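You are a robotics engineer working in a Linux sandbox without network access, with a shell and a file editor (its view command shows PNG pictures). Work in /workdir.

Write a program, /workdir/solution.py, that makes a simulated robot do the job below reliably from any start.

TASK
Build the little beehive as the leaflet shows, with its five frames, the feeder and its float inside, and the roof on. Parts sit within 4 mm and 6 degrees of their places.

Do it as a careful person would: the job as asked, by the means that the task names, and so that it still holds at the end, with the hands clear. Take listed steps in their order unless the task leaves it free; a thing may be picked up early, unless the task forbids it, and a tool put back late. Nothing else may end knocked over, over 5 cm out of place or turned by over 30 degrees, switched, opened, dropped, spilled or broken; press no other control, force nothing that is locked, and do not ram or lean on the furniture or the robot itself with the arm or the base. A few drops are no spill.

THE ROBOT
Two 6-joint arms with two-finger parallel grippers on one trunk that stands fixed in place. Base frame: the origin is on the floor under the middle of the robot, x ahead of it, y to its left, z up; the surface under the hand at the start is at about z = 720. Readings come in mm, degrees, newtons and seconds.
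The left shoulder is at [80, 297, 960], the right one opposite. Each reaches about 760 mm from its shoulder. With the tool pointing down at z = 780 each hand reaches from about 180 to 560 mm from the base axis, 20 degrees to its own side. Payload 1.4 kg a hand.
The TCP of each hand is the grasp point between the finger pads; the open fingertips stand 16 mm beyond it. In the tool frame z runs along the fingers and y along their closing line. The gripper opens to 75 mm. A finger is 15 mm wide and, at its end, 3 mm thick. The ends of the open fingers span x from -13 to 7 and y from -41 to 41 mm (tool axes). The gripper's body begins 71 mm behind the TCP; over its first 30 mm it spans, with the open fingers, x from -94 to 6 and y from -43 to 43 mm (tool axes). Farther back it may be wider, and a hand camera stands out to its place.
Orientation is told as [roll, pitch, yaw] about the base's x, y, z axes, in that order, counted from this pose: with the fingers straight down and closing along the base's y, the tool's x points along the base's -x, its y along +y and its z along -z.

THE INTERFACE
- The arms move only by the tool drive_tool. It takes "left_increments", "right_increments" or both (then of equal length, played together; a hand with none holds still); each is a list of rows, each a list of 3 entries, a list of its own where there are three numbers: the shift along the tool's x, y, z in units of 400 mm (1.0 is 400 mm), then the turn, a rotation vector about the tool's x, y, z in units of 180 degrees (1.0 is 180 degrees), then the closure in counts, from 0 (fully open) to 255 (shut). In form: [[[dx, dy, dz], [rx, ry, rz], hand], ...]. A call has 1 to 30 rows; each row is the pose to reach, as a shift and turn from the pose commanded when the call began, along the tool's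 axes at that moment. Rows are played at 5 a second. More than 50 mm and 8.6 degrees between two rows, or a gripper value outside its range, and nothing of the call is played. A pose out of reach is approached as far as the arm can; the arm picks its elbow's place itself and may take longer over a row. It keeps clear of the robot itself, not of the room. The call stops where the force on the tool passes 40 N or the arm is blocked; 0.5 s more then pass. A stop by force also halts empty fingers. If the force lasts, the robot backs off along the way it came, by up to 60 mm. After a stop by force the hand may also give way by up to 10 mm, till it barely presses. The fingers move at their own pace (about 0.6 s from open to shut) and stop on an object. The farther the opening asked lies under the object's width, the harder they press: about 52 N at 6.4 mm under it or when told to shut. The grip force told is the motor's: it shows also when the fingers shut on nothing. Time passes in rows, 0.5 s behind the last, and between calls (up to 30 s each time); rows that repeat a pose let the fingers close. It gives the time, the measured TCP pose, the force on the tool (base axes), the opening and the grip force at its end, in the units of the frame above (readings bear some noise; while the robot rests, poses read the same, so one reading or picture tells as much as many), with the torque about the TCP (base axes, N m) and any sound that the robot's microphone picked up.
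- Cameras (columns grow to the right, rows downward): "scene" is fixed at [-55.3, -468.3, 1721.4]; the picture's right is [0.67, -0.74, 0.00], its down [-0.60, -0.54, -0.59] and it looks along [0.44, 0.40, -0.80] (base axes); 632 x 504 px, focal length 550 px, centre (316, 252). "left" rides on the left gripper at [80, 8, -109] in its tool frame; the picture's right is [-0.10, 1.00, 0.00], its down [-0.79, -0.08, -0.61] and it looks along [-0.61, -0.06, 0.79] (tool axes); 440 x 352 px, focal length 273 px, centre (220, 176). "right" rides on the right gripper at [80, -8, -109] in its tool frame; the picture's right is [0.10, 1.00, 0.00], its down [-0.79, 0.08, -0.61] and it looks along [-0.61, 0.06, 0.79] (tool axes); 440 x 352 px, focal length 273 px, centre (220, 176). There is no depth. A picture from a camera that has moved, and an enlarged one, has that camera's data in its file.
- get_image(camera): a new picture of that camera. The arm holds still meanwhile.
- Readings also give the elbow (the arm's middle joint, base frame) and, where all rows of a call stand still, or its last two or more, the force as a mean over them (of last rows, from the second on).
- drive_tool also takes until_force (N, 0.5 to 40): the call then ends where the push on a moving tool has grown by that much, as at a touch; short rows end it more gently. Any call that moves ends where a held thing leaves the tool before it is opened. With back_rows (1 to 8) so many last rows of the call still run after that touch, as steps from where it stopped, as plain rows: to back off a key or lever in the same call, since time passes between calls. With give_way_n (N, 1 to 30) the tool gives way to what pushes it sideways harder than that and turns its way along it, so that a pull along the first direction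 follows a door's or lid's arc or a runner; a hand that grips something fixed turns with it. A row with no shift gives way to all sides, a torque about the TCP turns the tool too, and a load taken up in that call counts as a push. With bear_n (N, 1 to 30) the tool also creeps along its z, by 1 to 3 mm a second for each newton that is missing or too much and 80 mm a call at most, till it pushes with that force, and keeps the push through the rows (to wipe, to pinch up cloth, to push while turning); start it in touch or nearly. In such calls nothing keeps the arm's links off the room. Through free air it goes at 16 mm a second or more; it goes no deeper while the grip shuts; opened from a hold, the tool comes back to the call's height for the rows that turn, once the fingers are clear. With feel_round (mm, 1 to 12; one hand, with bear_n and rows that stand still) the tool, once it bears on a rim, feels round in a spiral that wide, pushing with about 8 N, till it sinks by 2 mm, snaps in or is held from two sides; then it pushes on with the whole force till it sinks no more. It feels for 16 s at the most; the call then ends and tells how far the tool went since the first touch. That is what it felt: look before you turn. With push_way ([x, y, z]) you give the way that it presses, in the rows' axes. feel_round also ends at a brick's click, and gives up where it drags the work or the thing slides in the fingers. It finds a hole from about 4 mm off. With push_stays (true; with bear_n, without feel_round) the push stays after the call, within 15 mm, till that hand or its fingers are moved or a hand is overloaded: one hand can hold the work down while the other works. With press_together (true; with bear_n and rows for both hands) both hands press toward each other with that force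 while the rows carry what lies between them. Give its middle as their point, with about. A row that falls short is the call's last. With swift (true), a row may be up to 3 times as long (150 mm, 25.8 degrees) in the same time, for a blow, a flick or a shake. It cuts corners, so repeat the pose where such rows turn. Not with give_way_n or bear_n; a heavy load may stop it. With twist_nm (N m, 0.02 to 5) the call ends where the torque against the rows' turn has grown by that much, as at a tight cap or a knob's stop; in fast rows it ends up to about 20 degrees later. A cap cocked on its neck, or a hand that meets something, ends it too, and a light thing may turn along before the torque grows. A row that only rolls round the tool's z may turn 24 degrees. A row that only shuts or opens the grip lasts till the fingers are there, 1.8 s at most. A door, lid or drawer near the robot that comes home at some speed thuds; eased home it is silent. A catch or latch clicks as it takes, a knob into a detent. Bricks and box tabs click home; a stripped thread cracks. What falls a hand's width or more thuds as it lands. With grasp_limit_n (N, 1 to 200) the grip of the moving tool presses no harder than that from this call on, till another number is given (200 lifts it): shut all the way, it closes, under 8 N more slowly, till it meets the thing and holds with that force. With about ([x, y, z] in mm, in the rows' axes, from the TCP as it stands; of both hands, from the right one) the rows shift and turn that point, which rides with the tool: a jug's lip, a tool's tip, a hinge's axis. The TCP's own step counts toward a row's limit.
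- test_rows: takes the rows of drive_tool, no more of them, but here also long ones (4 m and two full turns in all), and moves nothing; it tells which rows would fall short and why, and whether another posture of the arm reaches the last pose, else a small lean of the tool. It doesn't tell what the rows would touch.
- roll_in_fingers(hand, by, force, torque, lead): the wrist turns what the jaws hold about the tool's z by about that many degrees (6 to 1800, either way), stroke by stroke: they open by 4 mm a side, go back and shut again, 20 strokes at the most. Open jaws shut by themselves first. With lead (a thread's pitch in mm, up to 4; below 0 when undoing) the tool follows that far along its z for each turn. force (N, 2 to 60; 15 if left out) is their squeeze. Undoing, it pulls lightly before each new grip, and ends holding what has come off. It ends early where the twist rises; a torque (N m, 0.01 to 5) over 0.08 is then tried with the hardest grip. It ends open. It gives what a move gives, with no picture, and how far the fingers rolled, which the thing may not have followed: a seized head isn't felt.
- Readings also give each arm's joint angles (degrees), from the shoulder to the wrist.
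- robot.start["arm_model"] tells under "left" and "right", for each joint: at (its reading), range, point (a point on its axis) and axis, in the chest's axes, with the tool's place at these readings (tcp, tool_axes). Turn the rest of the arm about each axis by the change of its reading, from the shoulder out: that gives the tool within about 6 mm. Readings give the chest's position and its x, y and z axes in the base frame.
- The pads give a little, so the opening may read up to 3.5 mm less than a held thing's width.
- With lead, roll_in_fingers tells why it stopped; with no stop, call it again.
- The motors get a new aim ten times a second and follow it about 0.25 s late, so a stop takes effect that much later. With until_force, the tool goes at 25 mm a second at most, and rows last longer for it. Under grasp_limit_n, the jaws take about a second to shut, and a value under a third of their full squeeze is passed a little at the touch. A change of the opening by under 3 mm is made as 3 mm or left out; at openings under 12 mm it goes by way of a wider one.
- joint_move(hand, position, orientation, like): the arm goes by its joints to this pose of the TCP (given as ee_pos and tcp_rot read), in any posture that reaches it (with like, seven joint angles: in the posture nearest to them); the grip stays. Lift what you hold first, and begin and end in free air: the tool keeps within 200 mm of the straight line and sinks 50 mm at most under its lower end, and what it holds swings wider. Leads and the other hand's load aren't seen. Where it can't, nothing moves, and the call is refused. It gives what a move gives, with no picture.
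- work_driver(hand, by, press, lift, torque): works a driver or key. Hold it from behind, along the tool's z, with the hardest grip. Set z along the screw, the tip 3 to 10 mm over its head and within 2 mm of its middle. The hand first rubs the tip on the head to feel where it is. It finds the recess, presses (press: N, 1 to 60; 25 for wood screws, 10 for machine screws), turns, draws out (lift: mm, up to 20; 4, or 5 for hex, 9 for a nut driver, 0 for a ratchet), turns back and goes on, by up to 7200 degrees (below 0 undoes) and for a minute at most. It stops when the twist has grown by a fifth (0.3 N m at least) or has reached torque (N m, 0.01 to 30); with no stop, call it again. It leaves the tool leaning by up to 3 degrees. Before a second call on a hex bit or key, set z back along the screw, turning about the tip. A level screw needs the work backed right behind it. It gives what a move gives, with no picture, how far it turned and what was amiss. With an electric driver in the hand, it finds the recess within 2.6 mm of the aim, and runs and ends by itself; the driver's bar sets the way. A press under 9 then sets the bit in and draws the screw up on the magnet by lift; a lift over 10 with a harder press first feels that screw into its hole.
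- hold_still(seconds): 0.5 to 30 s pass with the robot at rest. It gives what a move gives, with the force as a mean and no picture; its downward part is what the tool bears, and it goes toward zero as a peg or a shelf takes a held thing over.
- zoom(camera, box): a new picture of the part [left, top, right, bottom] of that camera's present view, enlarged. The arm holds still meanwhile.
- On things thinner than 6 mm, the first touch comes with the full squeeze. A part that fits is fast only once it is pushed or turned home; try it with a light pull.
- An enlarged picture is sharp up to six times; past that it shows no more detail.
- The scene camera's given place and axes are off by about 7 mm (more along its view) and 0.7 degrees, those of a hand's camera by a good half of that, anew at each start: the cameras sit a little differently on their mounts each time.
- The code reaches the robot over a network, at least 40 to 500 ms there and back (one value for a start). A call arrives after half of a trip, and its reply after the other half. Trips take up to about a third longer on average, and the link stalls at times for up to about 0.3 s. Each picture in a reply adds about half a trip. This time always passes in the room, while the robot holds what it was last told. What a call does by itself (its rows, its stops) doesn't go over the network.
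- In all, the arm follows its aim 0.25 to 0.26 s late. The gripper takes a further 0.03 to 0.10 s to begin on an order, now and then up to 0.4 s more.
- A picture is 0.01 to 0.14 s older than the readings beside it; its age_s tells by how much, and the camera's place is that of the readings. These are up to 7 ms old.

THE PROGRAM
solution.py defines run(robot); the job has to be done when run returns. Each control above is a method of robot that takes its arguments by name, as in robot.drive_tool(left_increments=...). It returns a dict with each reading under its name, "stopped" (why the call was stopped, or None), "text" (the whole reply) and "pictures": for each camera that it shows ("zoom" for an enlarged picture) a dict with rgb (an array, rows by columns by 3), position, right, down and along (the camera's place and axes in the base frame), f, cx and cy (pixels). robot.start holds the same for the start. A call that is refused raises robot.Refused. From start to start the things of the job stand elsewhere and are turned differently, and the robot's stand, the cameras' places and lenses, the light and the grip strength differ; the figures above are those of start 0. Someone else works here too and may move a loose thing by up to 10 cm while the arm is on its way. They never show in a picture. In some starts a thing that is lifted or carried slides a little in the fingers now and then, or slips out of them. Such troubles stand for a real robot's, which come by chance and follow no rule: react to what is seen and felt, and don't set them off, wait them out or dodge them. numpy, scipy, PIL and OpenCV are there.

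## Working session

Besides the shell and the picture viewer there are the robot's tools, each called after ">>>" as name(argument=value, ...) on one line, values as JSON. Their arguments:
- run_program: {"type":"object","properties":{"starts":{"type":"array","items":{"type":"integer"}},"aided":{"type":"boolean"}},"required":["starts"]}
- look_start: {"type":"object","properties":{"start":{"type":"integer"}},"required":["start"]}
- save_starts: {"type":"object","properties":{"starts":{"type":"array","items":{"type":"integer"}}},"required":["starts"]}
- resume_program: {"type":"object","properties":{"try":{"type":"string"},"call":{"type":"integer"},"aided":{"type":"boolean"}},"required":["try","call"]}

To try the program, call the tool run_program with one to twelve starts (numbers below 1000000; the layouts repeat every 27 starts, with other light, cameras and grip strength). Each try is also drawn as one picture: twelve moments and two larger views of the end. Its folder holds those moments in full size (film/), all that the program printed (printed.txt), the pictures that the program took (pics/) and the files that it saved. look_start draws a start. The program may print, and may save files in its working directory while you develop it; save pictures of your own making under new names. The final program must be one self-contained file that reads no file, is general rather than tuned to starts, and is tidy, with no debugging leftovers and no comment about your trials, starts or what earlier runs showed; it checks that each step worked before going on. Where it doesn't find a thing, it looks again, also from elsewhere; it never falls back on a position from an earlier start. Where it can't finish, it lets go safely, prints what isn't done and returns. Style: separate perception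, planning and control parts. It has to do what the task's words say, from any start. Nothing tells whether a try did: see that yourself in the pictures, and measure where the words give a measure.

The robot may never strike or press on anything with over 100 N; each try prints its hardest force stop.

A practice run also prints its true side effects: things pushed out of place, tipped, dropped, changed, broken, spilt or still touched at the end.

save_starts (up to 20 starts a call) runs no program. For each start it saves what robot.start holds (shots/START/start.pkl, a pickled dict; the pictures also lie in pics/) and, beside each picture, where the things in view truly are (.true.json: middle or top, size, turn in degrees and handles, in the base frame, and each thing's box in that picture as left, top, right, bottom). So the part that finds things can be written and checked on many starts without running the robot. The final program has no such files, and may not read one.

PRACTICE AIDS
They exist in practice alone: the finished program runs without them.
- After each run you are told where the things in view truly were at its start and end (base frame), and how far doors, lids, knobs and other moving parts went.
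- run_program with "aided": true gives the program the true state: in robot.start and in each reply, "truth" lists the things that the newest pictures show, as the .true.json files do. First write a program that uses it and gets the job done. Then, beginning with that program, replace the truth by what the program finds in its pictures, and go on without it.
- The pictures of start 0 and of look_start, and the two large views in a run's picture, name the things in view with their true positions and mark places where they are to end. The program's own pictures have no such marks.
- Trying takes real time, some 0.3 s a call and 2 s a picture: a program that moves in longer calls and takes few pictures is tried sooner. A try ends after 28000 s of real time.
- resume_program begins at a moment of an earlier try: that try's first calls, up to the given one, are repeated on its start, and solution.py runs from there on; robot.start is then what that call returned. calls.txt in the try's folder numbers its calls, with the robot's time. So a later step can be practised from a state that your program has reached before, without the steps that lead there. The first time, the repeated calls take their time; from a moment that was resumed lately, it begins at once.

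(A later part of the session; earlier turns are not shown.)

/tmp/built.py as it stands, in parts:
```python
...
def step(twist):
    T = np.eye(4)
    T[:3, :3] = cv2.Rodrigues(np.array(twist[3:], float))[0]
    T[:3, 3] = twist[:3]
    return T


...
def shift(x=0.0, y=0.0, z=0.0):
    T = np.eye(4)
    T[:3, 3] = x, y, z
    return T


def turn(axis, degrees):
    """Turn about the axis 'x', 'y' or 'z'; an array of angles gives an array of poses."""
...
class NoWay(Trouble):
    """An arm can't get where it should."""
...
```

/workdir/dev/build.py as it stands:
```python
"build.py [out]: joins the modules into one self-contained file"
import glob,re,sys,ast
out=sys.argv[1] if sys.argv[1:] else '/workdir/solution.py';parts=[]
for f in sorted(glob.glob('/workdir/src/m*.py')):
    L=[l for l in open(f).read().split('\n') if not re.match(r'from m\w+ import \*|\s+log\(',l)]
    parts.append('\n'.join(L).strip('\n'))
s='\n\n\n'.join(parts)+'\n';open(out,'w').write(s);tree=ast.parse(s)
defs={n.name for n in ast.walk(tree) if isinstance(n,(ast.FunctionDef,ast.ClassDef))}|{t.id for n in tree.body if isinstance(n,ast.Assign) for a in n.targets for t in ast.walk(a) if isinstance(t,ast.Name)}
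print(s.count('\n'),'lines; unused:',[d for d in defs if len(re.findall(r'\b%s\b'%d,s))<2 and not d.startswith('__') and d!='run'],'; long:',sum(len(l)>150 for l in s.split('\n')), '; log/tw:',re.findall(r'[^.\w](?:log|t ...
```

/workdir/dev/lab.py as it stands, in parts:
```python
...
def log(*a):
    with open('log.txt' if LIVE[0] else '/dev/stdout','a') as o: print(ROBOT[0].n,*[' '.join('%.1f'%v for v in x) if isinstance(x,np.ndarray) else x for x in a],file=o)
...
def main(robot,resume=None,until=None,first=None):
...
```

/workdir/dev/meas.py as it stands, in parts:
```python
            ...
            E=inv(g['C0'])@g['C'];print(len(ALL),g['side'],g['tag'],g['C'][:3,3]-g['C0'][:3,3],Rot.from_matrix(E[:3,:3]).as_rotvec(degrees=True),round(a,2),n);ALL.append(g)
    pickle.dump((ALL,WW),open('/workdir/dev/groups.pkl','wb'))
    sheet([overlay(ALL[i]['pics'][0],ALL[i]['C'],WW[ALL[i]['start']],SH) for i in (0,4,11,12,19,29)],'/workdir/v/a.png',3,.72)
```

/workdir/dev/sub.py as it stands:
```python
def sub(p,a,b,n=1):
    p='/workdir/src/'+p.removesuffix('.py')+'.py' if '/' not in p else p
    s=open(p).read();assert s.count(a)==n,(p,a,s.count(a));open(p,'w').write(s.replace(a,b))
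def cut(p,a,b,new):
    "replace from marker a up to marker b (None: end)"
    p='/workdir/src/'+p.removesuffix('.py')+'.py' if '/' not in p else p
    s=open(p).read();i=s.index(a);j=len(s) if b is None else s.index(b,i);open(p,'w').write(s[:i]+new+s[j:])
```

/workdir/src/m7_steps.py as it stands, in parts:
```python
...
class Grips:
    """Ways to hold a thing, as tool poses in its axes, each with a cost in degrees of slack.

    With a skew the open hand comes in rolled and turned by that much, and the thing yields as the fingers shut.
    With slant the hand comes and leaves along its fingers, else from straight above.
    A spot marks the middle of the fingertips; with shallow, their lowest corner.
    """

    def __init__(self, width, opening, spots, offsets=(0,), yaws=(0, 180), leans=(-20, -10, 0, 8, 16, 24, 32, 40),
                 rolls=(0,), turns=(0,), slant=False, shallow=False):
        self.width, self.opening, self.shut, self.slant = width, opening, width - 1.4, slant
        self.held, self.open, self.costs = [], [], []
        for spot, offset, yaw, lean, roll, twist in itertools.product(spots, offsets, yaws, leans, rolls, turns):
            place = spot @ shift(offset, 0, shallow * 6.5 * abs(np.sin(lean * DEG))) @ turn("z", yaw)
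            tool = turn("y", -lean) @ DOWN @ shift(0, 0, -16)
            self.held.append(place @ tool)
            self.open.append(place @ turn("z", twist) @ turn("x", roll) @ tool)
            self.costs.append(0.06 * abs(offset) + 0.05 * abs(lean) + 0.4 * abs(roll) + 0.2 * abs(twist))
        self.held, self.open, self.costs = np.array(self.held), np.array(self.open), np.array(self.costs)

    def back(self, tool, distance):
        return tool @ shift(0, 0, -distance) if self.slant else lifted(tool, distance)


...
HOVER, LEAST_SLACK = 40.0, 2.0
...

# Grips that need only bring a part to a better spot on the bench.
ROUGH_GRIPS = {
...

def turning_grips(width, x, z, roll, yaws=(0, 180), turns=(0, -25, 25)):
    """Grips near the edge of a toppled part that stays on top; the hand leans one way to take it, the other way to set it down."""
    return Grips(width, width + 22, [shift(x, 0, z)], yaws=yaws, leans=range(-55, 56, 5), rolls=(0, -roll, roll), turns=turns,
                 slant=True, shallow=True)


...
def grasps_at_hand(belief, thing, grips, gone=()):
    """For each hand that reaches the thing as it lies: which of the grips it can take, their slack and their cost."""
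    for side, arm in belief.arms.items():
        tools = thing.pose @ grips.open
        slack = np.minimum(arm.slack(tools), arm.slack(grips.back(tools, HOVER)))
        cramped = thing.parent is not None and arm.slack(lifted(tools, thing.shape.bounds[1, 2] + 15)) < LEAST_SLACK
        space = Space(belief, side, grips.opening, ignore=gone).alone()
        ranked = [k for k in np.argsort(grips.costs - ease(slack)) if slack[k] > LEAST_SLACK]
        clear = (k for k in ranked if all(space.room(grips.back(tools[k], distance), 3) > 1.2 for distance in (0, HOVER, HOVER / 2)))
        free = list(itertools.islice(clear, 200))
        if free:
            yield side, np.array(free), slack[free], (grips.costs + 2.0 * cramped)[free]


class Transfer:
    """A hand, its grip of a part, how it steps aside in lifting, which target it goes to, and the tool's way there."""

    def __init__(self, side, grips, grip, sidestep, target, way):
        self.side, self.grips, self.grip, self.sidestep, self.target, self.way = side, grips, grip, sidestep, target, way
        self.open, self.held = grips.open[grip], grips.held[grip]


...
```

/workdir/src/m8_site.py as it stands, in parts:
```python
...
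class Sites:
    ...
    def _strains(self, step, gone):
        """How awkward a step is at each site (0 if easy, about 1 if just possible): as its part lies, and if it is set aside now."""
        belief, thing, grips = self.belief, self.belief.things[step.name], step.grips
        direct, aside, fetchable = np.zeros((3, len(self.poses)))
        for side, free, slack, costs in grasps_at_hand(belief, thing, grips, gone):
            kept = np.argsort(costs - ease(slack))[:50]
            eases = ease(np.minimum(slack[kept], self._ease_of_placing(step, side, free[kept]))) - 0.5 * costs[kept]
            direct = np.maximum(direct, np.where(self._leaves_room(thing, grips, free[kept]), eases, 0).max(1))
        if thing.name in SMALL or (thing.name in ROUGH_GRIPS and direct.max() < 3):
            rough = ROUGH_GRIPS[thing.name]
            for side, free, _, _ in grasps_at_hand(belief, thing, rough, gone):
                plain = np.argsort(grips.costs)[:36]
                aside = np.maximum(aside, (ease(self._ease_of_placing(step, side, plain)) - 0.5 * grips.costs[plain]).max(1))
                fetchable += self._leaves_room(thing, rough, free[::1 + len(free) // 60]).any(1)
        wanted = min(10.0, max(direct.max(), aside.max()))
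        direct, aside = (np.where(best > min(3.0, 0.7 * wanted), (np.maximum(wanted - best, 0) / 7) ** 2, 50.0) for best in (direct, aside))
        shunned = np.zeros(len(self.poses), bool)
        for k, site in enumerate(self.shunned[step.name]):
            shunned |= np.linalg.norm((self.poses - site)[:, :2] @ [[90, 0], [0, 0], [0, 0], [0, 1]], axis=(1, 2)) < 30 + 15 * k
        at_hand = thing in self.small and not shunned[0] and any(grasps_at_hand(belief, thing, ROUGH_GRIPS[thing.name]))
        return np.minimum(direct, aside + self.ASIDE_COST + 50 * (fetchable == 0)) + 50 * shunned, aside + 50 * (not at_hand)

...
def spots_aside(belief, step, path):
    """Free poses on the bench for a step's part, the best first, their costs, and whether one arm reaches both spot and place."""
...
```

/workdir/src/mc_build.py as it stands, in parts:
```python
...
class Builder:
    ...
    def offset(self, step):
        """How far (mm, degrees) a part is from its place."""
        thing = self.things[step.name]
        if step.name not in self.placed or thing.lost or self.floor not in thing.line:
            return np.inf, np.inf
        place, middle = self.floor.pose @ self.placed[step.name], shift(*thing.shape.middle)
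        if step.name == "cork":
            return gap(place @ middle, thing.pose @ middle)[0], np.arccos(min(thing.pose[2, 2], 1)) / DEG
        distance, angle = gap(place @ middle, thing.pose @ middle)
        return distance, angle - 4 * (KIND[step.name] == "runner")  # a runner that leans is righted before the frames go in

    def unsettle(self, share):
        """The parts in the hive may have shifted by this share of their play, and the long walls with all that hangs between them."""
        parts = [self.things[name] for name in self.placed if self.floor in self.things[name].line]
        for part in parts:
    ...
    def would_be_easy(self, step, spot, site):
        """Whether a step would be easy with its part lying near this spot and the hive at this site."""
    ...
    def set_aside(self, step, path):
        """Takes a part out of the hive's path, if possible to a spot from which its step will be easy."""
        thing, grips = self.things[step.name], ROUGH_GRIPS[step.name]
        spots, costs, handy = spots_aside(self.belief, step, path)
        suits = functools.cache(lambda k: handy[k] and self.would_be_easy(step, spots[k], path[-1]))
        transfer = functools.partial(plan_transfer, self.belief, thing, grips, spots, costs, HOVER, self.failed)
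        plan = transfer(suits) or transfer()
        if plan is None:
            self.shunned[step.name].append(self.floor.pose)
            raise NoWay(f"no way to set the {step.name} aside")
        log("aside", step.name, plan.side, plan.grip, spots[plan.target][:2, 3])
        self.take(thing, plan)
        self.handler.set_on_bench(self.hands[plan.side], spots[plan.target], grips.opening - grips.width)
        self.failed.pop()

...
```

```bash
cd /workdir; cat > /tmp/e1.py <<'E'
import sys;sys.path.insert(0,'/workdir/dev')
from sub import *
f='/workdir/src/m7_steps.py'
sub(f,'''    A spot marks the middle of the fingertips; with shallow, their lowest corner.
    """
''','''    A spot marks the middle of the fingertips; with shallow, their lowest corner. Room is what the open hand must leave around it.
    """
''')
sub(f,'''rolls=(0,), turns=(0,), slant=False, shallow=False):
        self.width, self.opening, self.shut, self.slant = width, opening, width - 1.4, slant
''','''rolls=(0,), turns=(0,), slant=False, shallow=False, room=1.2):
        self.width, self.opening, self.shut, self.slant, self.room = width, opening, width - 1.4, slant, room
''')
cut(f,'# Grips that need only bring a part to a better spot on the bench.','def turning_grips','''
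def tight_grips(z, offsets):
    """Grips for a thin part that stands close to something: the fingers open little, and at the last their backs graze it."""
    return [Grips(12, 20, [shift(0, 0, z)], offsets, leans=range(-30, 41, 10), rolls=(0, -6, 6, -12, 12, -18, 18),
                  slant=True, shallow=True, room=room) for room in (1.5, 0, -1.5)]


# Grips that need only bring a part to a better spot on the bench, the roomiest first.
ROUGH_GRIPS = {
    "entrance block": [Grips(12, 38, [shift(0, 0, 16)], (0, -28, 28), leans=range(-30, 31, 15),
                             rolls=(0, -12, 12, -24, 24), turns=(0, -25, 25), slant=True), *tight_grips(22, (0, -14, 14, -28, 28))],
    "float": [Grips(12, 34, [shift(0, 0, 6.5)], (0, -20, 20, -38, 38), leans=range(-30, 31, 15),
                    rolls=(0, -10, 10, -18, 18), turns=(0, -25, 25), slant=True), *tight_grips(5, (0, -20, 20, -38, 38))],
    "cork": [Grips(34, 48, [shift(0, 0, 14)], yaws=range(0, 360, 15), leans=range(-32, 41, 8), rolls=(0, -10, 10), slant=True)],
    "crown board": [Grips(13.6, 30, [shift(x, 0, z) @ turn("z", 90) for x in (-50, 50) for z in (17, 21)], (0, -45, 45), leans=(0, 20, 35),
                          rolls=(0, -13, 13, -26, 26), turns=(0, -15, 15))],
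    "roof": [Grips(18, 38, [shift(0, 0, z) for z in (55, 59)], leans=(0, 20, 35), rolls=(0, -10, 10, -20, 20), turns=(0, -15, 15))],
}


''')
sub(f,"distance), 3) > 1.2 for distance","distance), 3) > grips.room for distance")
sub(f,'''class Transfer:
''','''def rough_grips(belief, thing, gone=()):
    """Those sets of a part's rough grips of which a hand can take any."""
    return (grips for grips in ROUGH_GRIPS[thing.name] if any(grasps_at_hand(belief, thing, grips, gone)))


class Transfer:
''')
f='/workdir/src/m8_site.py'
sub(f,"            rough = ROUGH_GRIPS[thing.name]\n","            rough = next(rough_grips(belief, thing, gone), grips)\n")
sub(f,"any(grasps_at_hand(belief, thing, ROUGH_GRIPS[thing.name]))","any(rough_grips(belief, thing))")
f='/workdir/src/mc_build.py'
cut(f,"        thing, grips = self.things[step.name], ROUGH_GRIPS[step.name]\n","        log(\"aside\"",'''        thing = self.things[step.name]
        spots, costs, handy = spots_aside(self.belief, step, path)
        suits = functools.cache(lambda k: handy[k] and self.would_be_easy(step, spots[k], path[-1]))
        for grips in rough_grips(self.belief, thing):
            transfer = functools.partial(plan_transfer, self.belief, thing, grips, spots, costs, HOVER, self.failed)
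            plan = transfer(suits) or transfer()
            if plan is not None:
                break
        else:
            self.shunned[step.name].append(self.floor.pose)
            raise NoWay(f"no way to set the {step.name} aside")
''')
E
python3 /tmp/e1.py; cat dev/sub.py; sed -n 88,125p src/m7_steps.py; sed -n 196,216p src/mc_build.py; cd dev; OMP_NUM_THREADS=1 python3 fake.py "[1018]" v
```

```text
def sub(p,a,b,n=1):
    p='/workdir/src/'+p.removesuffix('.py')+'.py' if '/' not in p else p
    s=open(p).read();assert s.count(a)==n,(p,a,s.count(a));open(p,'w').write(s.replace(a,b))
def cut(p,a,b,new):
    "replace from marker a up to marker b (None: end)"
    p='/workdir/src/'+p.removesuffix('.py')+'.py' if '/' not in p else p
    s=open(p).read();i=s.index(a);j=len(s) if b is None else s.index(b,i);open(p,'w').write(s[:i]+new+s[j:])
STEP = {step.name: step for step in STEPS}
ORDER = STEPS[:-3] + STEPS[7:]  # what hangs in the hive is checked again before the crown board covers it
HOVER, LEAST_SLACK = 40.0, 2.0
SWAY = 45.0  # the hand needs room this far along a leaning part's axis, at the same height, to push the part upright

# Where the shut fingertips stand beside a runner's teeth, and the gap that they leave to them.
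BESIDE_RUNNER, RUNNER_GAP = Grips(0, 0, [shift(0, y, 24) for y in (-10, 10)], (0, -30, 30), leans=range(-16, 33, 8)), 4.0


def tight_grips(z, offsets):
    """Grips for a thin part that stands close to something: the fingers open little, and at the last their backs graze it."""
    return [Grips(12, 20, [shift(0, 0, z)], offsets, leans=range(-30, 41, 10), rolls=(0, -6, 6, -12, 12, -18, 18),
                  slant=True, shallow=True, room=room) for room in (1.5, 0, -1.5)]


# Grips that need only bring a part to a better spot on the bench, the roomiest first.
ROUGH_GRIPS = {
    "entrance block": [Grips(12, 38, [shift(0, 0, 16)], (0, -28, 28), leans=range(-30, 31, 15),
                             rolls=(0, -12, 12, -24, 24), turns=(0, -25, 25), slant=True), *tight_grips(22, (0, -14, 14, -28, 28))],
    "float": [Grips(12, 34, [shift(0, 0, 6.5)], (0, -20, 20, -38, 38), leans=range(-30, 31, 15),
                    rolls=(0, -10, 10, -18, 18), turns=(0, -25, 25), slant=True), *tight_grips(5, (0, -20, 20, -38, 38))],
    "cork": [Grips(34, 48, [shift(0, 0, 14)], yaws=range(0, 360, 15), leans=range(-32, 41, 8), rolls=(0, -10, 10), slant=True)],
    "crown board": [Grips(13.6, 30, [shift(x, 0, z) @ turn("z", 90) for x in (-50, 50) for z in (17, 21)], (0, -45, 45), leans=(0, 20, 35),
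                          rolls=(0, -13, 13, -26, 26), turns=(0, -15, 15))],
    "roof": [Grips(18, 38, [shift(0, 0, z) for z in (55, 59)], leans=(0, 20, 35), rolls=(0, -10, 10, -20, 20), turns=(0, -15, 15))],
}


def turning_grips(width, x, z, roll, yaws=(0, 180), turns=(0, -25, 25)):
    """Grips near the edge of a toppled part that stays on top; the hand leans one way to take it, the other way to set it down."""
    return Grips(width, width + 22, [shift(x, 0, z)], yaws=yaws, leans=range(-55, 56, 5), rolls=(0, -roll, roll), turns=turns,
                 slant=True, shallow=True)


TURNING_GRIPS = {
    SHAPES["cork leaning"]: turning_grips(34, 0, 12.5, 12),
    SHAPES["cork on its side"]: turning_grips(34, 3.5, 11, 12),
    SHAPES["cork upside down"]: turning_grips(24, 0, 15, 8, range(0, 360, 30), [0]),

    def set_aside(self, step, path):
        """Takes a part out of the hive's path, if possible to a spot from which its step will be easy."""
        thing = self.things[step.name]
        spots, costs, handy = spots_aside(self.belief, step, path)
        suits = functools.cache(lambda k: handy[k] and self.would_be_easy(step, spots[k], path[-1]))
        for grips in rough_grips(self.belief, thing):
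            transfer = functools.partial(plan_transfer, self.belief, thing, grips, spots, costs, HOVER, self.failed)
            plan = transfer(suits) or transfer()
            if plan is not None:
                break
        else:
            self.shunned[step.name].append(self.floor.pose)
            raise NoWay(f"no way to set the {step.name} aside")
        log("aside", step.name, plan.side, plan.grip, spots[plan.target][:2, 3])
        self.take(thing, plan)
        self.handler.set_on_bench(self.hands[plan.side], spots[plan.target], grips.opening - grips.width)
        self.failed.pop()

    def slide(self, step, path):
        """Slides the hive along a path to a step's site, with a new grip wherever the arm's reach ends."""
1018 ok 475,320 55s 300 end wal[site 16 [ 353  155 -150]] entranc[aside entrance block left 500 [290 450]] 
ght 0.69 best 0.68 scene 8.22
52 plan end wall 2 left 7
53 watch right 0.57 best 0.54 scene 2.89
66 plan back wall left 2
67 watch right 0.63 best 0.63 scene 1.48
81 plan front wall left 6
82 watch right 0.55 best 0.53 scene 3.83
95 site 1 352.9 154.9 -150.0 []
95 aside entrance block left 500 290.0 450.0
106 plan entrance block left 39
108 watch right 1.14 best 1.14 scene 1.48
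122 plan runner 1 left 5
123 watch right 0.57 best 0.57 scene 4.82
134 plan runner 2 left 5
135 watch right 0.47 best 0.46 scene 6.26
146 lean runner 1 5.5
153 lean runner 1 0.0
153 lean runner 2 5.5
157 lean runner 2 0.0
157 plan frame 1 left 7
158 watch right 0.48 best 0.45 scene 2.01
172 plan frame 2 left 7
172 watch right 0.49 best 0.39 scene 2.25
186 plan frame 3 left 23
187 watch right 0.52 best 0.43 scene 2.39
201 plan frame 4 right 23
203 watch left 0.52 best 0.50 scene 1.58
217 plan frame 5 right 7
217 watch left 0.58 best 0.47 scene 2.30
231 plan feeder right 7
233 watch left 1.23 best 0.72 scene 2.69
247 plan float left 16
249 watch right 0.43 best 0.43 scene 4.85
259 site 1 352.9 154.9 -150.0 []
259 plan crown board left 94
259 watch right 0.36 best 0.29 scene 1.83
271 plan cork left 92
272 watch right 1.02 best 1.02 scene 3.48
284 plan roof right 7
286 watch left 0.40 best 0.34 scene 1.34
```

```bash
cd /workdir; cat > solution.py <<'E'
import sys; sys.path.insert(0,'/workdir/dev')
from lab import *
def run(robot): main(robot,until='runner 1')
E
```

```text
(no output)
```

>>> run_program(starts=[45,72,99,126,153,180], aided=true)

```text
start 45: the program ran to its end; ended at 595 s after 353 calls; force stops 0; side effects: none; picture: runs/055_start45/film.png
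truly, at the start (base frame, mm): hive floor middle [398.0, 156.0, 785.0], turned 0.0 degrees; hive end wall middle [475.0, 530.0, 785.0], turned -90.0 degrees; hive end wall middle [475.0, 493.0, 785.0], turned -90.0 degrees; hive front wall middle [475.0, 450.0, 785.0], turned 0.0 degrees; hive back wall middle [475.0, 397.0, 785.0], turned 0.0 degrees; notched runner middle [475.0, 353.0, 743.0], turned 0.0 degrees; notched runner middle [475.0, 320.0, 743.0], turned 0.0 degrees; comb frame middle [505.0, -22.0, 774.0], turned -90.0 degrees; comb frame middle [505.0, -62.0, 774.0], turned -90.0 degrees; comb frame middle [505.0, -102.0, 774.0], turned -90.0 degrees; comb frame middle [505.0, -142.0, 774.0], turned -90.0 degrees; comb frame middle [505.0, -182.0, 774.0], turned -90.0 degrees; syrup feeder middle [505.0, -222.0, 774.0], turned -90.0 degrees; feeder float middle [301.0, -84.0, 726.0], turned -32.0 degrees; entrance block middle [550.0, 560.0, 735.0], turned 4.0 degrees; crown board middle [502.0, 695.0, 734.0], turned 168.0 degrees
truly, at the end (base frame, mm): hive floor middle [344.0, 159.0, 785.0], turned -150.0 degrees; hive end wall middle [445.0, 196.0, 792.0], turned -150.0 degrees; hive end wall middle [263.0, 87.0, 792.0], turned -150.0 degrees; hive front wall middle [319.0, 202.0, 792.0], turned 30.0 degrees; hive back wall middle [389.0, 82.0, 792.0], turned -150.0 degrees; notched runner middle [475.0, 353.0, 743.0], turned 0.0 degrees; notched runner middle [475.0, 320.0, 743.0], turned 0.0 degrees; comb frame middle [505.0, -62.0, 774.0], turned -90.0 degrees; comb frame middle [505.0, -102.0, 774.0], turned -90.0 degrees; comb frame middle [505.0, -142.0, 774.0], turned -90.0 degrees; comb frame middle [505.0, -182.0, 774.0], turned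 -90.0 degrees; syrup feeder middle [505.0, -222.0, 774.0], turned -90.0 degrees; feeder float middle [301.0, -84.0, 726.0], turned -32.0 degrees; entrance block middle [310.0, 217.0, 750.0], turned 31.0 degrees; crown board middle [502.0, 695.0, 734.0], turned 168.0 degrees; hive roof middle [505.0, -421.0, 754.0], turned 60.0 degrees
209 the back wall has slipped out of the fingers
221 the back wall has slipped out of the fingers
done

start 72: the program ran to its end; ended at 535 s after 345 calls; force stops 0; side effects: none; picture: runs/055_start72/film.png
truly, at the start (base frame, mm): hive floor middle [398.0, 156.0, 785.0], turned -1.0 degrees; hive end wall middle [475.0, 530.0, 785.0], turned -90.0 degrees; hive end wall middle [475.0, 493.0, 785.0], turned -90.0 degrees; hive front wall middle [475.0, 449.0, 785.0], turned 0.0 degrees; hive back wall middle [475.0, 396.0, 785.0], turned 0.0 degrees; notched runner middle [475.0, 353.0, 743.0], turned 0.0 degrees; notched runner middle [475.0, 320.0, 743.0], turned 0.0 degrees; comb frame middle [505.0, -22.0, 774.0], turned -90.0 degrees; comb frame middle [505.0, -62.0, 774.0], turned -90.0 degrees; comb frame middle [505.0, -102.0, 774.0], turned -90.0 degrees; comb frame middle [505.0, -142.0, 774.0], turned -90.0 degrees; comb frame middle [505.0, -182.0, 774.0], turned -90.0 degrees; syrup feeder middle [505.0, -222.0, 774.0], turned -90.0 degrees; feeder float middle [301.0, -84.0, 726.0], turned -32.0 degrees; crown board middle [502.0, 694.0, 734.0], turned 168.0 degrees; feed hole cork middle [383.0, -51.0, 732.0], turned 170.0 degrees
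truly, at the end (base frame, mm): hive floor middle [346.0, 157.0, 785.0], turned -151.0 degrees; hive end wall middle [448.0, 191.0, 792.0], turned -151.0 degrees; hive end wall middle [263.0, 88.0, 792.0], turned -151.0 degrees; hive front wall middle [322.0, 201.0, 792.0], turned 29.0 degrees; hive back wall middle [390.0, 80.0, 792.0], turned -151.0 degrees; notched runner middle [475.0, 353.0, 743.0], turned 0.0 degrees; notched runner middle [475.0, 320.0, 743.0], turned 0.0 degrees; comb frame middle [505.0, -102.0, 774.0], turned -90.0 degrees; comb frame middle [505.0, -142.0, 774.0], turned -90.0 degrees; comb frame middle [505.0, -182.0, 774.0], turned -90.0 degrees; syrup feeder middle [505.0, -222.0, 774.0], turned -90.0 degrees; entrance block middle [313.0, 216.0, 750.0], turned 29.0 degrees; crown board middle [502.0, 694.0, 734.0], turned 168.0 degrees; hive roof middle [505.0, -421.0, 754.0], turned 60.0 degrees
done

start 99: the program ran to its end; ended at 670 s after 345 calls; force stops 0; side effects: none; picture: runs/055_start99/film.png
truly, at the start (base frame, mm): hive floor middle [398.0, 156.0, 785.0], turned -1.0 degrees; hive end wall middle [475.0, 530.0, 785.0], turned -90.0 degrees; hive end wall middle [475.0, 493.0, 785.0], turned -90.0 degrees; hive front wall middle [475.0, 449.0, 785.0], turned 0.0 degrees; hive back wall middle [475.0, 396.0, 785.0], turned 0.0 degrees; notched runner middle [475.0, 353.0, 743.0], turned 0.0 degrees; notched runner middle [475.0, 320.0, 743.0], turned 0.0 degrees; comb frame middle [505.0, -22.0, 774.0], turned -90.0 degrees; comb frame middle [505.0, -62.0, 774.0], turned -90.0 degrees; comb frame middle [505.0, -102.0, 774.0], turned -90.0 degrees; comb frame middle [505.0,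 -142.0, 774.0], turned -90.0 degrees; comb frame middle [505.0, -182.0, 774.0], turned -90.0 degrees; syrup feeder middle [505.0, -222.0, 774.0], turned -90.0 degrees; feeder float middle [301.0, -84.0, 726.0], turned -32.0 degrees; entrance block middle [550.0, 560.0, 735.0], turned 4.0 degrees; crown board middle [502.0, 694.0, 734.0], turned 168.0 degrees
truly, at the end (base frame, mm): hive floor middle [344.0, 156.0, 785.0], turned -150.0 degrees; hive end wall middle [445.0, 193.0, 792.0], turned -150.0 degrees; hive end wall middle [262.0, 85.0, 792.0], turned -150.0 degrees; hive front wall middle [319.0, 200.0, 792.0], turned 30.0 degrees; hive back wall middle [389.0, 81.0, 792.0], turned -150.0 degrees; notched runner middle [475.0, 353.0, 743.0], turned 0.0 degrees; notched runner middle [475.0, 320.0, 743.0], turned 0.0 degrees; comb frame middle [505.0, -22.0, 774.0], turned -90.0 degrees; comb frame middle [505.0, -62.0, 774.0], turned -90.0 degrees; comb frame middle [505.0, -102.0, 774.0], turned -90.0 degrees; comb frame middle [505.0, -142.0, 774.0], turned -90.0 degrees; comb frame middle [505.0, -182.0, 774.0], turned -90.0 degrees; syrup feeder middle [505.0, -222.0, 774.0], turned -90.0 degrees; feeder float middle [301.0, -84.0, 726.0], turned -32.0 degrees; entrance block middle [309.0, 215.0, 750.0], turned 30.0 degrees; crown board middle [502.0, 694.0, 734.0], turned 168.0 degrees
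done

start 126: the program ran to its end; ended at 530 s after 352 calls; force stops 0; side effects: none; picture: runs/055_start126/film.png
truly, at the start (base frame, mm): hive floor middle [398.0, 156.0, 785.0], turned 0.0 degrees; hive end wall middle [475.0, 530.0, 785.0], turned -90.0 degrees; hive end wall middle [475.0, 493.0, 785.0], turned -90.0 degrees; hive front wall middle [475.0, 450.0, 785.0], turned 0.0 degrees; hive back wall middle [475.0, 397.0, 785.0], turned 0.0 degrees; notched runner middle [475.0, 353.0, 743.0], turned 0.0 degrees; notched runner middle [475.0, 320.0, 743.0], turned 0.0 degrees; comb frame middle [505.0, -22.0, 774.0], turned -90.0 degrees; comb frame middle [505.0, -62.0, 774.0], turned -90.0 degrees; comb frame middle [505.0, -102.0, 774.0], turned -90.0 degrees; comb frame middle [505.0, -142.0, 774.0], turned -90.0 degrees; comb frame middle [505.0, -182.0, 774.0], turned -90.0 degrees; syrup feeder middle [505.0, -222.0, 774.0], turned -90.0 degrees; feeder float middle [301.0, -84.0, 726.0], turned -32.0 degrees; entrance block middle [550.0, 560.0, 735.0], turned 4.0 degrees; crown board middle [502.0, 695.0, 734.0], turned 168.0 degrees
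truly, at the end (base frame, mm): hive floor middle [344.0, 157.0, 785.0], turned -150.0 degrees; hive end wall middle [446.0, 193.0, 792.0], turned -150.0 degrees; hive end wall middle [263.0, 87.0, 792.0], turned -150.0 degrees; hive front wall middle [319.0, 201.0, 792.0], turned 30.0 degrees; hive back wall middle [389.0, 81.0, 792.0], turned -150.0 degrees; notched runner middle [475.0, 353.0, 743.0], turned 0.0 degrees; notched runner middle [475.0, 320.0, 743.0], turned 0.0 degrees; comb frame middle [505.0, -22.0, 774.0], turned -90.0 degrees; comb frame middle [505.0, -62.0, 774.0], turned -90.0 degrees; comb frame middle [505.0, -102.0, 774.0], turned -90.0 degrees; comb frame middle [505.0, -142.0, 774.0], turned -90.0 degrees; comb frame middle [505.0, -182.0, 774.0], turned -90.0 degrees; syrup feeder middle [505.0, -222.0, 774.0], turned -90.0 degrees; entrance block middle [310.0, 216.0, 750.0], turned 30.0 degrees; crown board middle [502.0, 695.0, 734.0], turned 168.0 degrees; hive roof middle [505.0, -421.0, 754.0], turned 60.0 degrees
done

start 153: the program ran to its end; ended at 593 s after 347 calls; force stops 0; side effects: none; picture: runs/055_start153/film.png
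truly, at the start (base frame, mm): hive floor middle [398.0, 156.0, 785.0], turned 0.0 degrees; hive end wall middle [475.0, 530.0, 785.0], turned -90.0 degrees; hive end wall middle [475.0, 493.0, 785.0], turned -90.0 degrees; hive front wall middle [475.0, 450.0, 785.0], turned 0.0 degrees; hive back wall middle [475.0, 397.0, 785.0], turned 0.0 degrees; notched runner middle [475.0, 353.0, 743.0], turned 0.0 degrees; notched runner middle [475.0, 320.0, 743.0], turned 0.0 degrees; comb frame middle [505.0, -22.0, 774.0], turned -90.0 degrees; comb frame middle [505.0, -62.0, 774.0], turned -90.0 degrees; comb frame middle [505.0, -102.0, 774.0], turned -90.0 degrees; comb frame middle [505.0, -142.0, 774.0], turned -90.0 degrees; comb frame middle [505.0, -182.0, 774.0], turned -90.0 degrees; syrup feeder middle [505.0, -222.0, 774.0], turned -90.0 degrees; feeder float middle [301.0, -84.0, 726.0], turned -32.0 degrees; entrance block middle [550.0, 560.0, 735.0], turned 4.0 degrees; crown board middle [502.0, 695.0, 734.0], turned 168.0 degrees
truly, at the end (base frame, mm): hive floor middle [346.0, 157.0, 785.0], turned -150.0 degrees; hive end wall middle [447.0, 194.0, 792.0], turned -150.0 degrees; hive end wall middle [263.0, 87.0, 792.0], turned -150.0 degrees; hive front wall middle [320.0, 200.0, 792.0], turned 30.0 degrees; hive back wall middle [391.0, 81.0, 792.0], turned -150.0 degrees; notched runner middle [475.0, 353.0, 743.0], turned 0.0 degrees; notched runner middle [475.0, 320.0, 743.0], turned 0.0 degrees; comb frame middle [505.0, -22.0, 774.0], turned -90.0 degrees; comb frame middle [505.0, -62.0, 774.0], turned -90.0 degrees; comb frame middle [505.0, -102.0, 774.0], turned -90.0 degrees; comb frame middle [505.0, -142.0, 774.0], turned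 -90.0 degrees; comb frame middle [505.0, -182.0, 774.0], turned -90.0 degrees; syrup feeder middle [505.0, -222.0, 774.0], turned -90.0 degrees; entrance block middle [311.0, 216.0, 750.0], turned 30.0 degrees; crown board middle [502.0, 695.0, 734.0], turned 168.0 degrees; hive roof middle [505.0, -421.0, 754.0], turned 60.0 degrees
done

start 180: the program ran to its end; ended at 556 s after 350 calls; force stops 0; side effects: none; picture: runs/055_start180/film.png
truly, at the start (base frame, mm): hive floor middle [398.0, 156.0, 785.0], turned -1.0 degrees; hive end wall middle [475.0, 530.0, 785.0], turned -90.0 degrees; hive end wall middle [475.0, 493.0, 785.0], turned -90.0 degrees; hive front wall middle [475.0, 449.0, 785.0], turned 0.0 degrees; hive back wall middle [475.0, 396.0, 785.0], turned 0.0 degrees; notched runner middle [475.0, 353.0, 743.0], turned 0.0 degrees; notched runner middle [475.0, 320.0, 743.0], turned 0.0 degrees; comb frame middle [505.0, -22.0, 774.0], turned -90.0 degrees; comb frame middle [505.0, -62.0, 774.0], turned -90.0 degrees; comb frame middle [505.0, -102.0, 774.0], turned -90.0 degrees; comb frame middle [505.0, -142.0, 774.0], turned -90.0 degrees; comb frame middle [505.0, -182.0, 774.0], turned -90.0 degrees; syrup feeder middle [505.0, -222.0, 774.0], turned -90.0 degrees; feeder float middle [301.0, -84.0, 726.0], turned -32.0 degrees; entrance block middle [550.0, 560.0, 735.0], turned 4.0 degrees; crown board middle [502.0, 694.0, 734.0], turned 168.0 degrees
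truly, at the end (base frame, mm): hive floor middle [345.0, 156.0, 785.0], turned -150.0 degrees; hive end wall middle [446.0, 193.0, 792.0], turned -150.0 degrees; hive end wall middle [264.0, 86.0, 792.0], turned -150.0 degrees; hive front wall middle [320.0, 200.0, 792.0], turned 30.0 degrees; hive back wall middle [391.0, 80.0, 792.0], turned -150.0 degrees; notched runner middle [475.0, 353.0, 743.0], turned 0.0 degrees; notched runner middle [475.0, 320.0, 743.0], turned 0.0 degrees; comb frame middle [505.0, -22.0, 774.0], turned -90.0 degrees; comb frame middle [505.0, -62.0, 774.0], turned -90.0 degrees; comb frame middle [505.0, -102.0, 774.0], turned -90.0 degrees; comb frame middle [505.0, -142.0, 774.0], turned -90.0 degrees; comb frame middle [505.0, -182.0, 774.0], turned -90.0 degrees; syrup feeder middle [505.0, -222.0, 774.0], turned -90.0 degrees; feeder float middle [301.0, -84.0, 726.0], turned -32.0 degrees; entrance block middle [311.0, 215.0, 750.0], turned 30.0 degrees; crown board middle [502.0, 694.0, 734.0], turned 168.0 degrees
done
```

```bash
cd /workdir; for s in 45 72 99 126 153 180; do echo == $s; grep -E "aside|reach entr|in hand|TRUE entr|NOTE|!!" runs/055_start$s/log.txt | awk '/aside/{f=1} f' ; done
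```

```text
== 45
288 aside entrance block left 491 283.9 600.0
295 reach entrance block -0.2 1.5 -0.6 0.3 -0.1 0.5
298 in hand 11.0 -1.8 -0.2 2.7 0.3 -1.1 -0.3
313 reach entrance block -0.7 0.2 -1.1 -0.0 -0.0 -0.0
316 in hand 11.2 -0.4 0.1 -0.5 -0.0 -0.3 0.0
348 TRUE entrance block 0.4 2.1 0.3 1.0 0.0
== 72
268 aside entrance block left 491 287.9 600.0
275 reach entrance block -1.8 0.1 -0.8 0.2 -0.4 0.4
277 reach entrance block 1.2 -1.4 -1.6 0.3 0.0 0.3
279 reach entrance block -1.8 1.4 0.5 -0.2 -0.2 0.2
282 in hand 10.9 -2.1 0.1 1.0 0.4 -0.4 -0.2
297 reach entrance block 0.5 0.4 0.7 -0.6 0.3 -0.1
300 in hand 11.2 0.6 0.1 0.3 -0.1 -0.4 0.2
340 TRUE entrance block 0.3 1.7 0.3 0.0 0.0
== 99
276 aside entrance block left 491 283.3 600.0
283 reach entrance block -0.6 -0.1 -0.8 0.3 -0.2 0.5
286 in hand 10.8 -1.0 -0.3 1.4 0.1 -1.0 -0.2
301 reach entrance block -0.4 0.4 -0.3 -0.0 -0.1 -0.1
304 in hand 11.2 -0.9 -0.0 0.6 -0.1 -0.3 0.1
340 TRUE entrance block 0.8 0.7 0.3 0.0 0.0
== 126
279 aside entrance block left 491 285.7 600.0
286 reach entrance block 1.6 0.0 -1.0 0.4 -0.2 0.4
288 reach entrance block 1.6 -0.9 -0.1 0.1 0.2 0.2
290 reach entrance block -0.9 0.1 0.6 -0.1 -0.2 0.3
293 in hand 10.9 -1.4 -0.1 1.4 -0.0 -0.5 0.1
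308 reach entrance block -0.4 1.4 0.1 -0.3 0.4 -0.1
311 in hand 11.2 -1.5 0.0 1.1 -0.1 0.2 0.1
347 TRUE entrance block -0.1 1.2 0.3 0.0 0.0
== 153
282 aside entrance block left 491 284.7 600.0
289 reach entrance block -0.4 0.9 -2.2 0.1 -0.3 0.2
291 reach entrance block -0.0 0.7 -0.4 0.1 -0.3 0.2
294 in hand 11.0 -2.4 -0.3 3.0 0.0 -1.7 -0.2
309 reach entrance block 0.2 1.5 -0.8 -0.0 0.0 0.4
311 reach entrance block -0.5 0.7 0.7 0.1 0.0 0.4
314 in hand 11.2 -0.8 0.2 2.1 -0.0 0.1 0.2
342 TRUE entrance block 0.8 0.7 0.3 0.0 0.0
== 180
295 aside entrance block left 491 283.0 600.0
302 reach entrance block -0.7 1.6 -0.3 0.1 -0.5 0.6
304 reach entrance block -1.5 -0.1 -0.2 0.1 -0.4 0.5
307 in hand 10.9 -1.5 0.0 0.2 0.4 -0.5 -0.0
322 reach entrance block -0.4 0.2 -1.6 0.1 -0.2 0.0
325 in hand 11.2 -0.1 0.2 -0.8 0.0 0.3 0.1
345 TRUE entrance block -0.1 1.2 0.3 0.0 0.0
```

```bash
cd /workdir; python3 dev/build.py; wc -l solution.py; grep -n "log(\|lab\|import" solution.py | head -20; python3 -c "import ast;ast.parse(open('solution.py').read())"; cp solution.py bak/built_056.py; rm -rf bak/src_o; cp -r src bak/src_o; cat dev/chk.py
```

```text
2792 lines; unused: [] ; long: 0 ; log/tw: []
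2792 solution.py
6:import contextlib
7:import functools
8:import itertools
10:import cv2
11:import numpy as np
12:from scipy import linalg, sparse
13:from scipy.sparse import csgraph
647:    r, g, b = np.moveaxis(np.log(rgb.astype(np.float32) + 12), -1, 0)
1348:    cost = np.abs(np.arcsin(-rays[:, 2]) / DEG - elevation) + 40 * np.abs(np.log(far / distance)) + 0.05 * np.abs(tilt) - 0.3 * np.minimum(room, 20)
"chk.py RUN [starts]: for each unaided try: the open hive before the crown board, the cork before the roof, the end"
import sys,glob,cv2,numpy as np
def feats(p):
    h=cv2.cvtColor(cv2.resize(cv2.imread(p),(110,88)),cv2.COLOR_BGR2HSV).astype(int);H,S,V=h[...,0],h[...,1],h[...,2]
    return ((H>=15)&(H<=25)&(S>95)&(V>110)).mean(),((H>45)&(H<80)&(S>70)&(V>40)).mean(),((H>100)&(H<120)&(S>100)).mean()
rows=[]
for d in sorted(glob.glob('/workdir/runs/%03d_*'%int(sys.argv[1])),key=lambda d:int(d.split('start')[-1])):
    st=d.split('start')[-1]
    if sys.argv[2:] and st not in sys.argv[2:]: continue
    P=sorted(glob.glob(d+'/pics/*.png'),key=lambda p:int(p.split('/')[-1].split('_')[0]))[-150:];F=np.array([feats(p) for p in P])
    board=[k for k in range(len(P)) if F[k,0]>.33 and F[k,1]<.06 and 'zoom' not in P[k]]
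    b=board[-1] if board else len(P)-1
    first=next((k for k in board if k>b-75),b)
    a=max((k for k in range(max(0,first-14),first)),key=lambda k:min(F[k,1],.1)*3+min(F[k,0],.2)+.002*k,default=0)
    tiles=[]
    for p in (P[a],P[b],sorted(glob.glob(d+'/film/*.png'))[-1]):
        t=cv2.resize(cv2.imread(p),(320,256),interpolation=cv2.INTER_AREA);cv2.putText(t,st+' '+p.split('/')[-1][:-4],(3,14),0,.5,(255,255,255),2);cv2.putText(t,st+' '+p.split('/')[-1][:-4],(3,14),0,.5,(0,0,200),1);tiles.append(t)
    rows.append(np.hstack(tiles))
if len(rows)%2: rows.append(rows[0]*0)
cv2.imwrite('/workdir/v/a.png',np.vstack([np.hstack(rows[k:k+2]) for k in range(0,len(rows),2)]))
```

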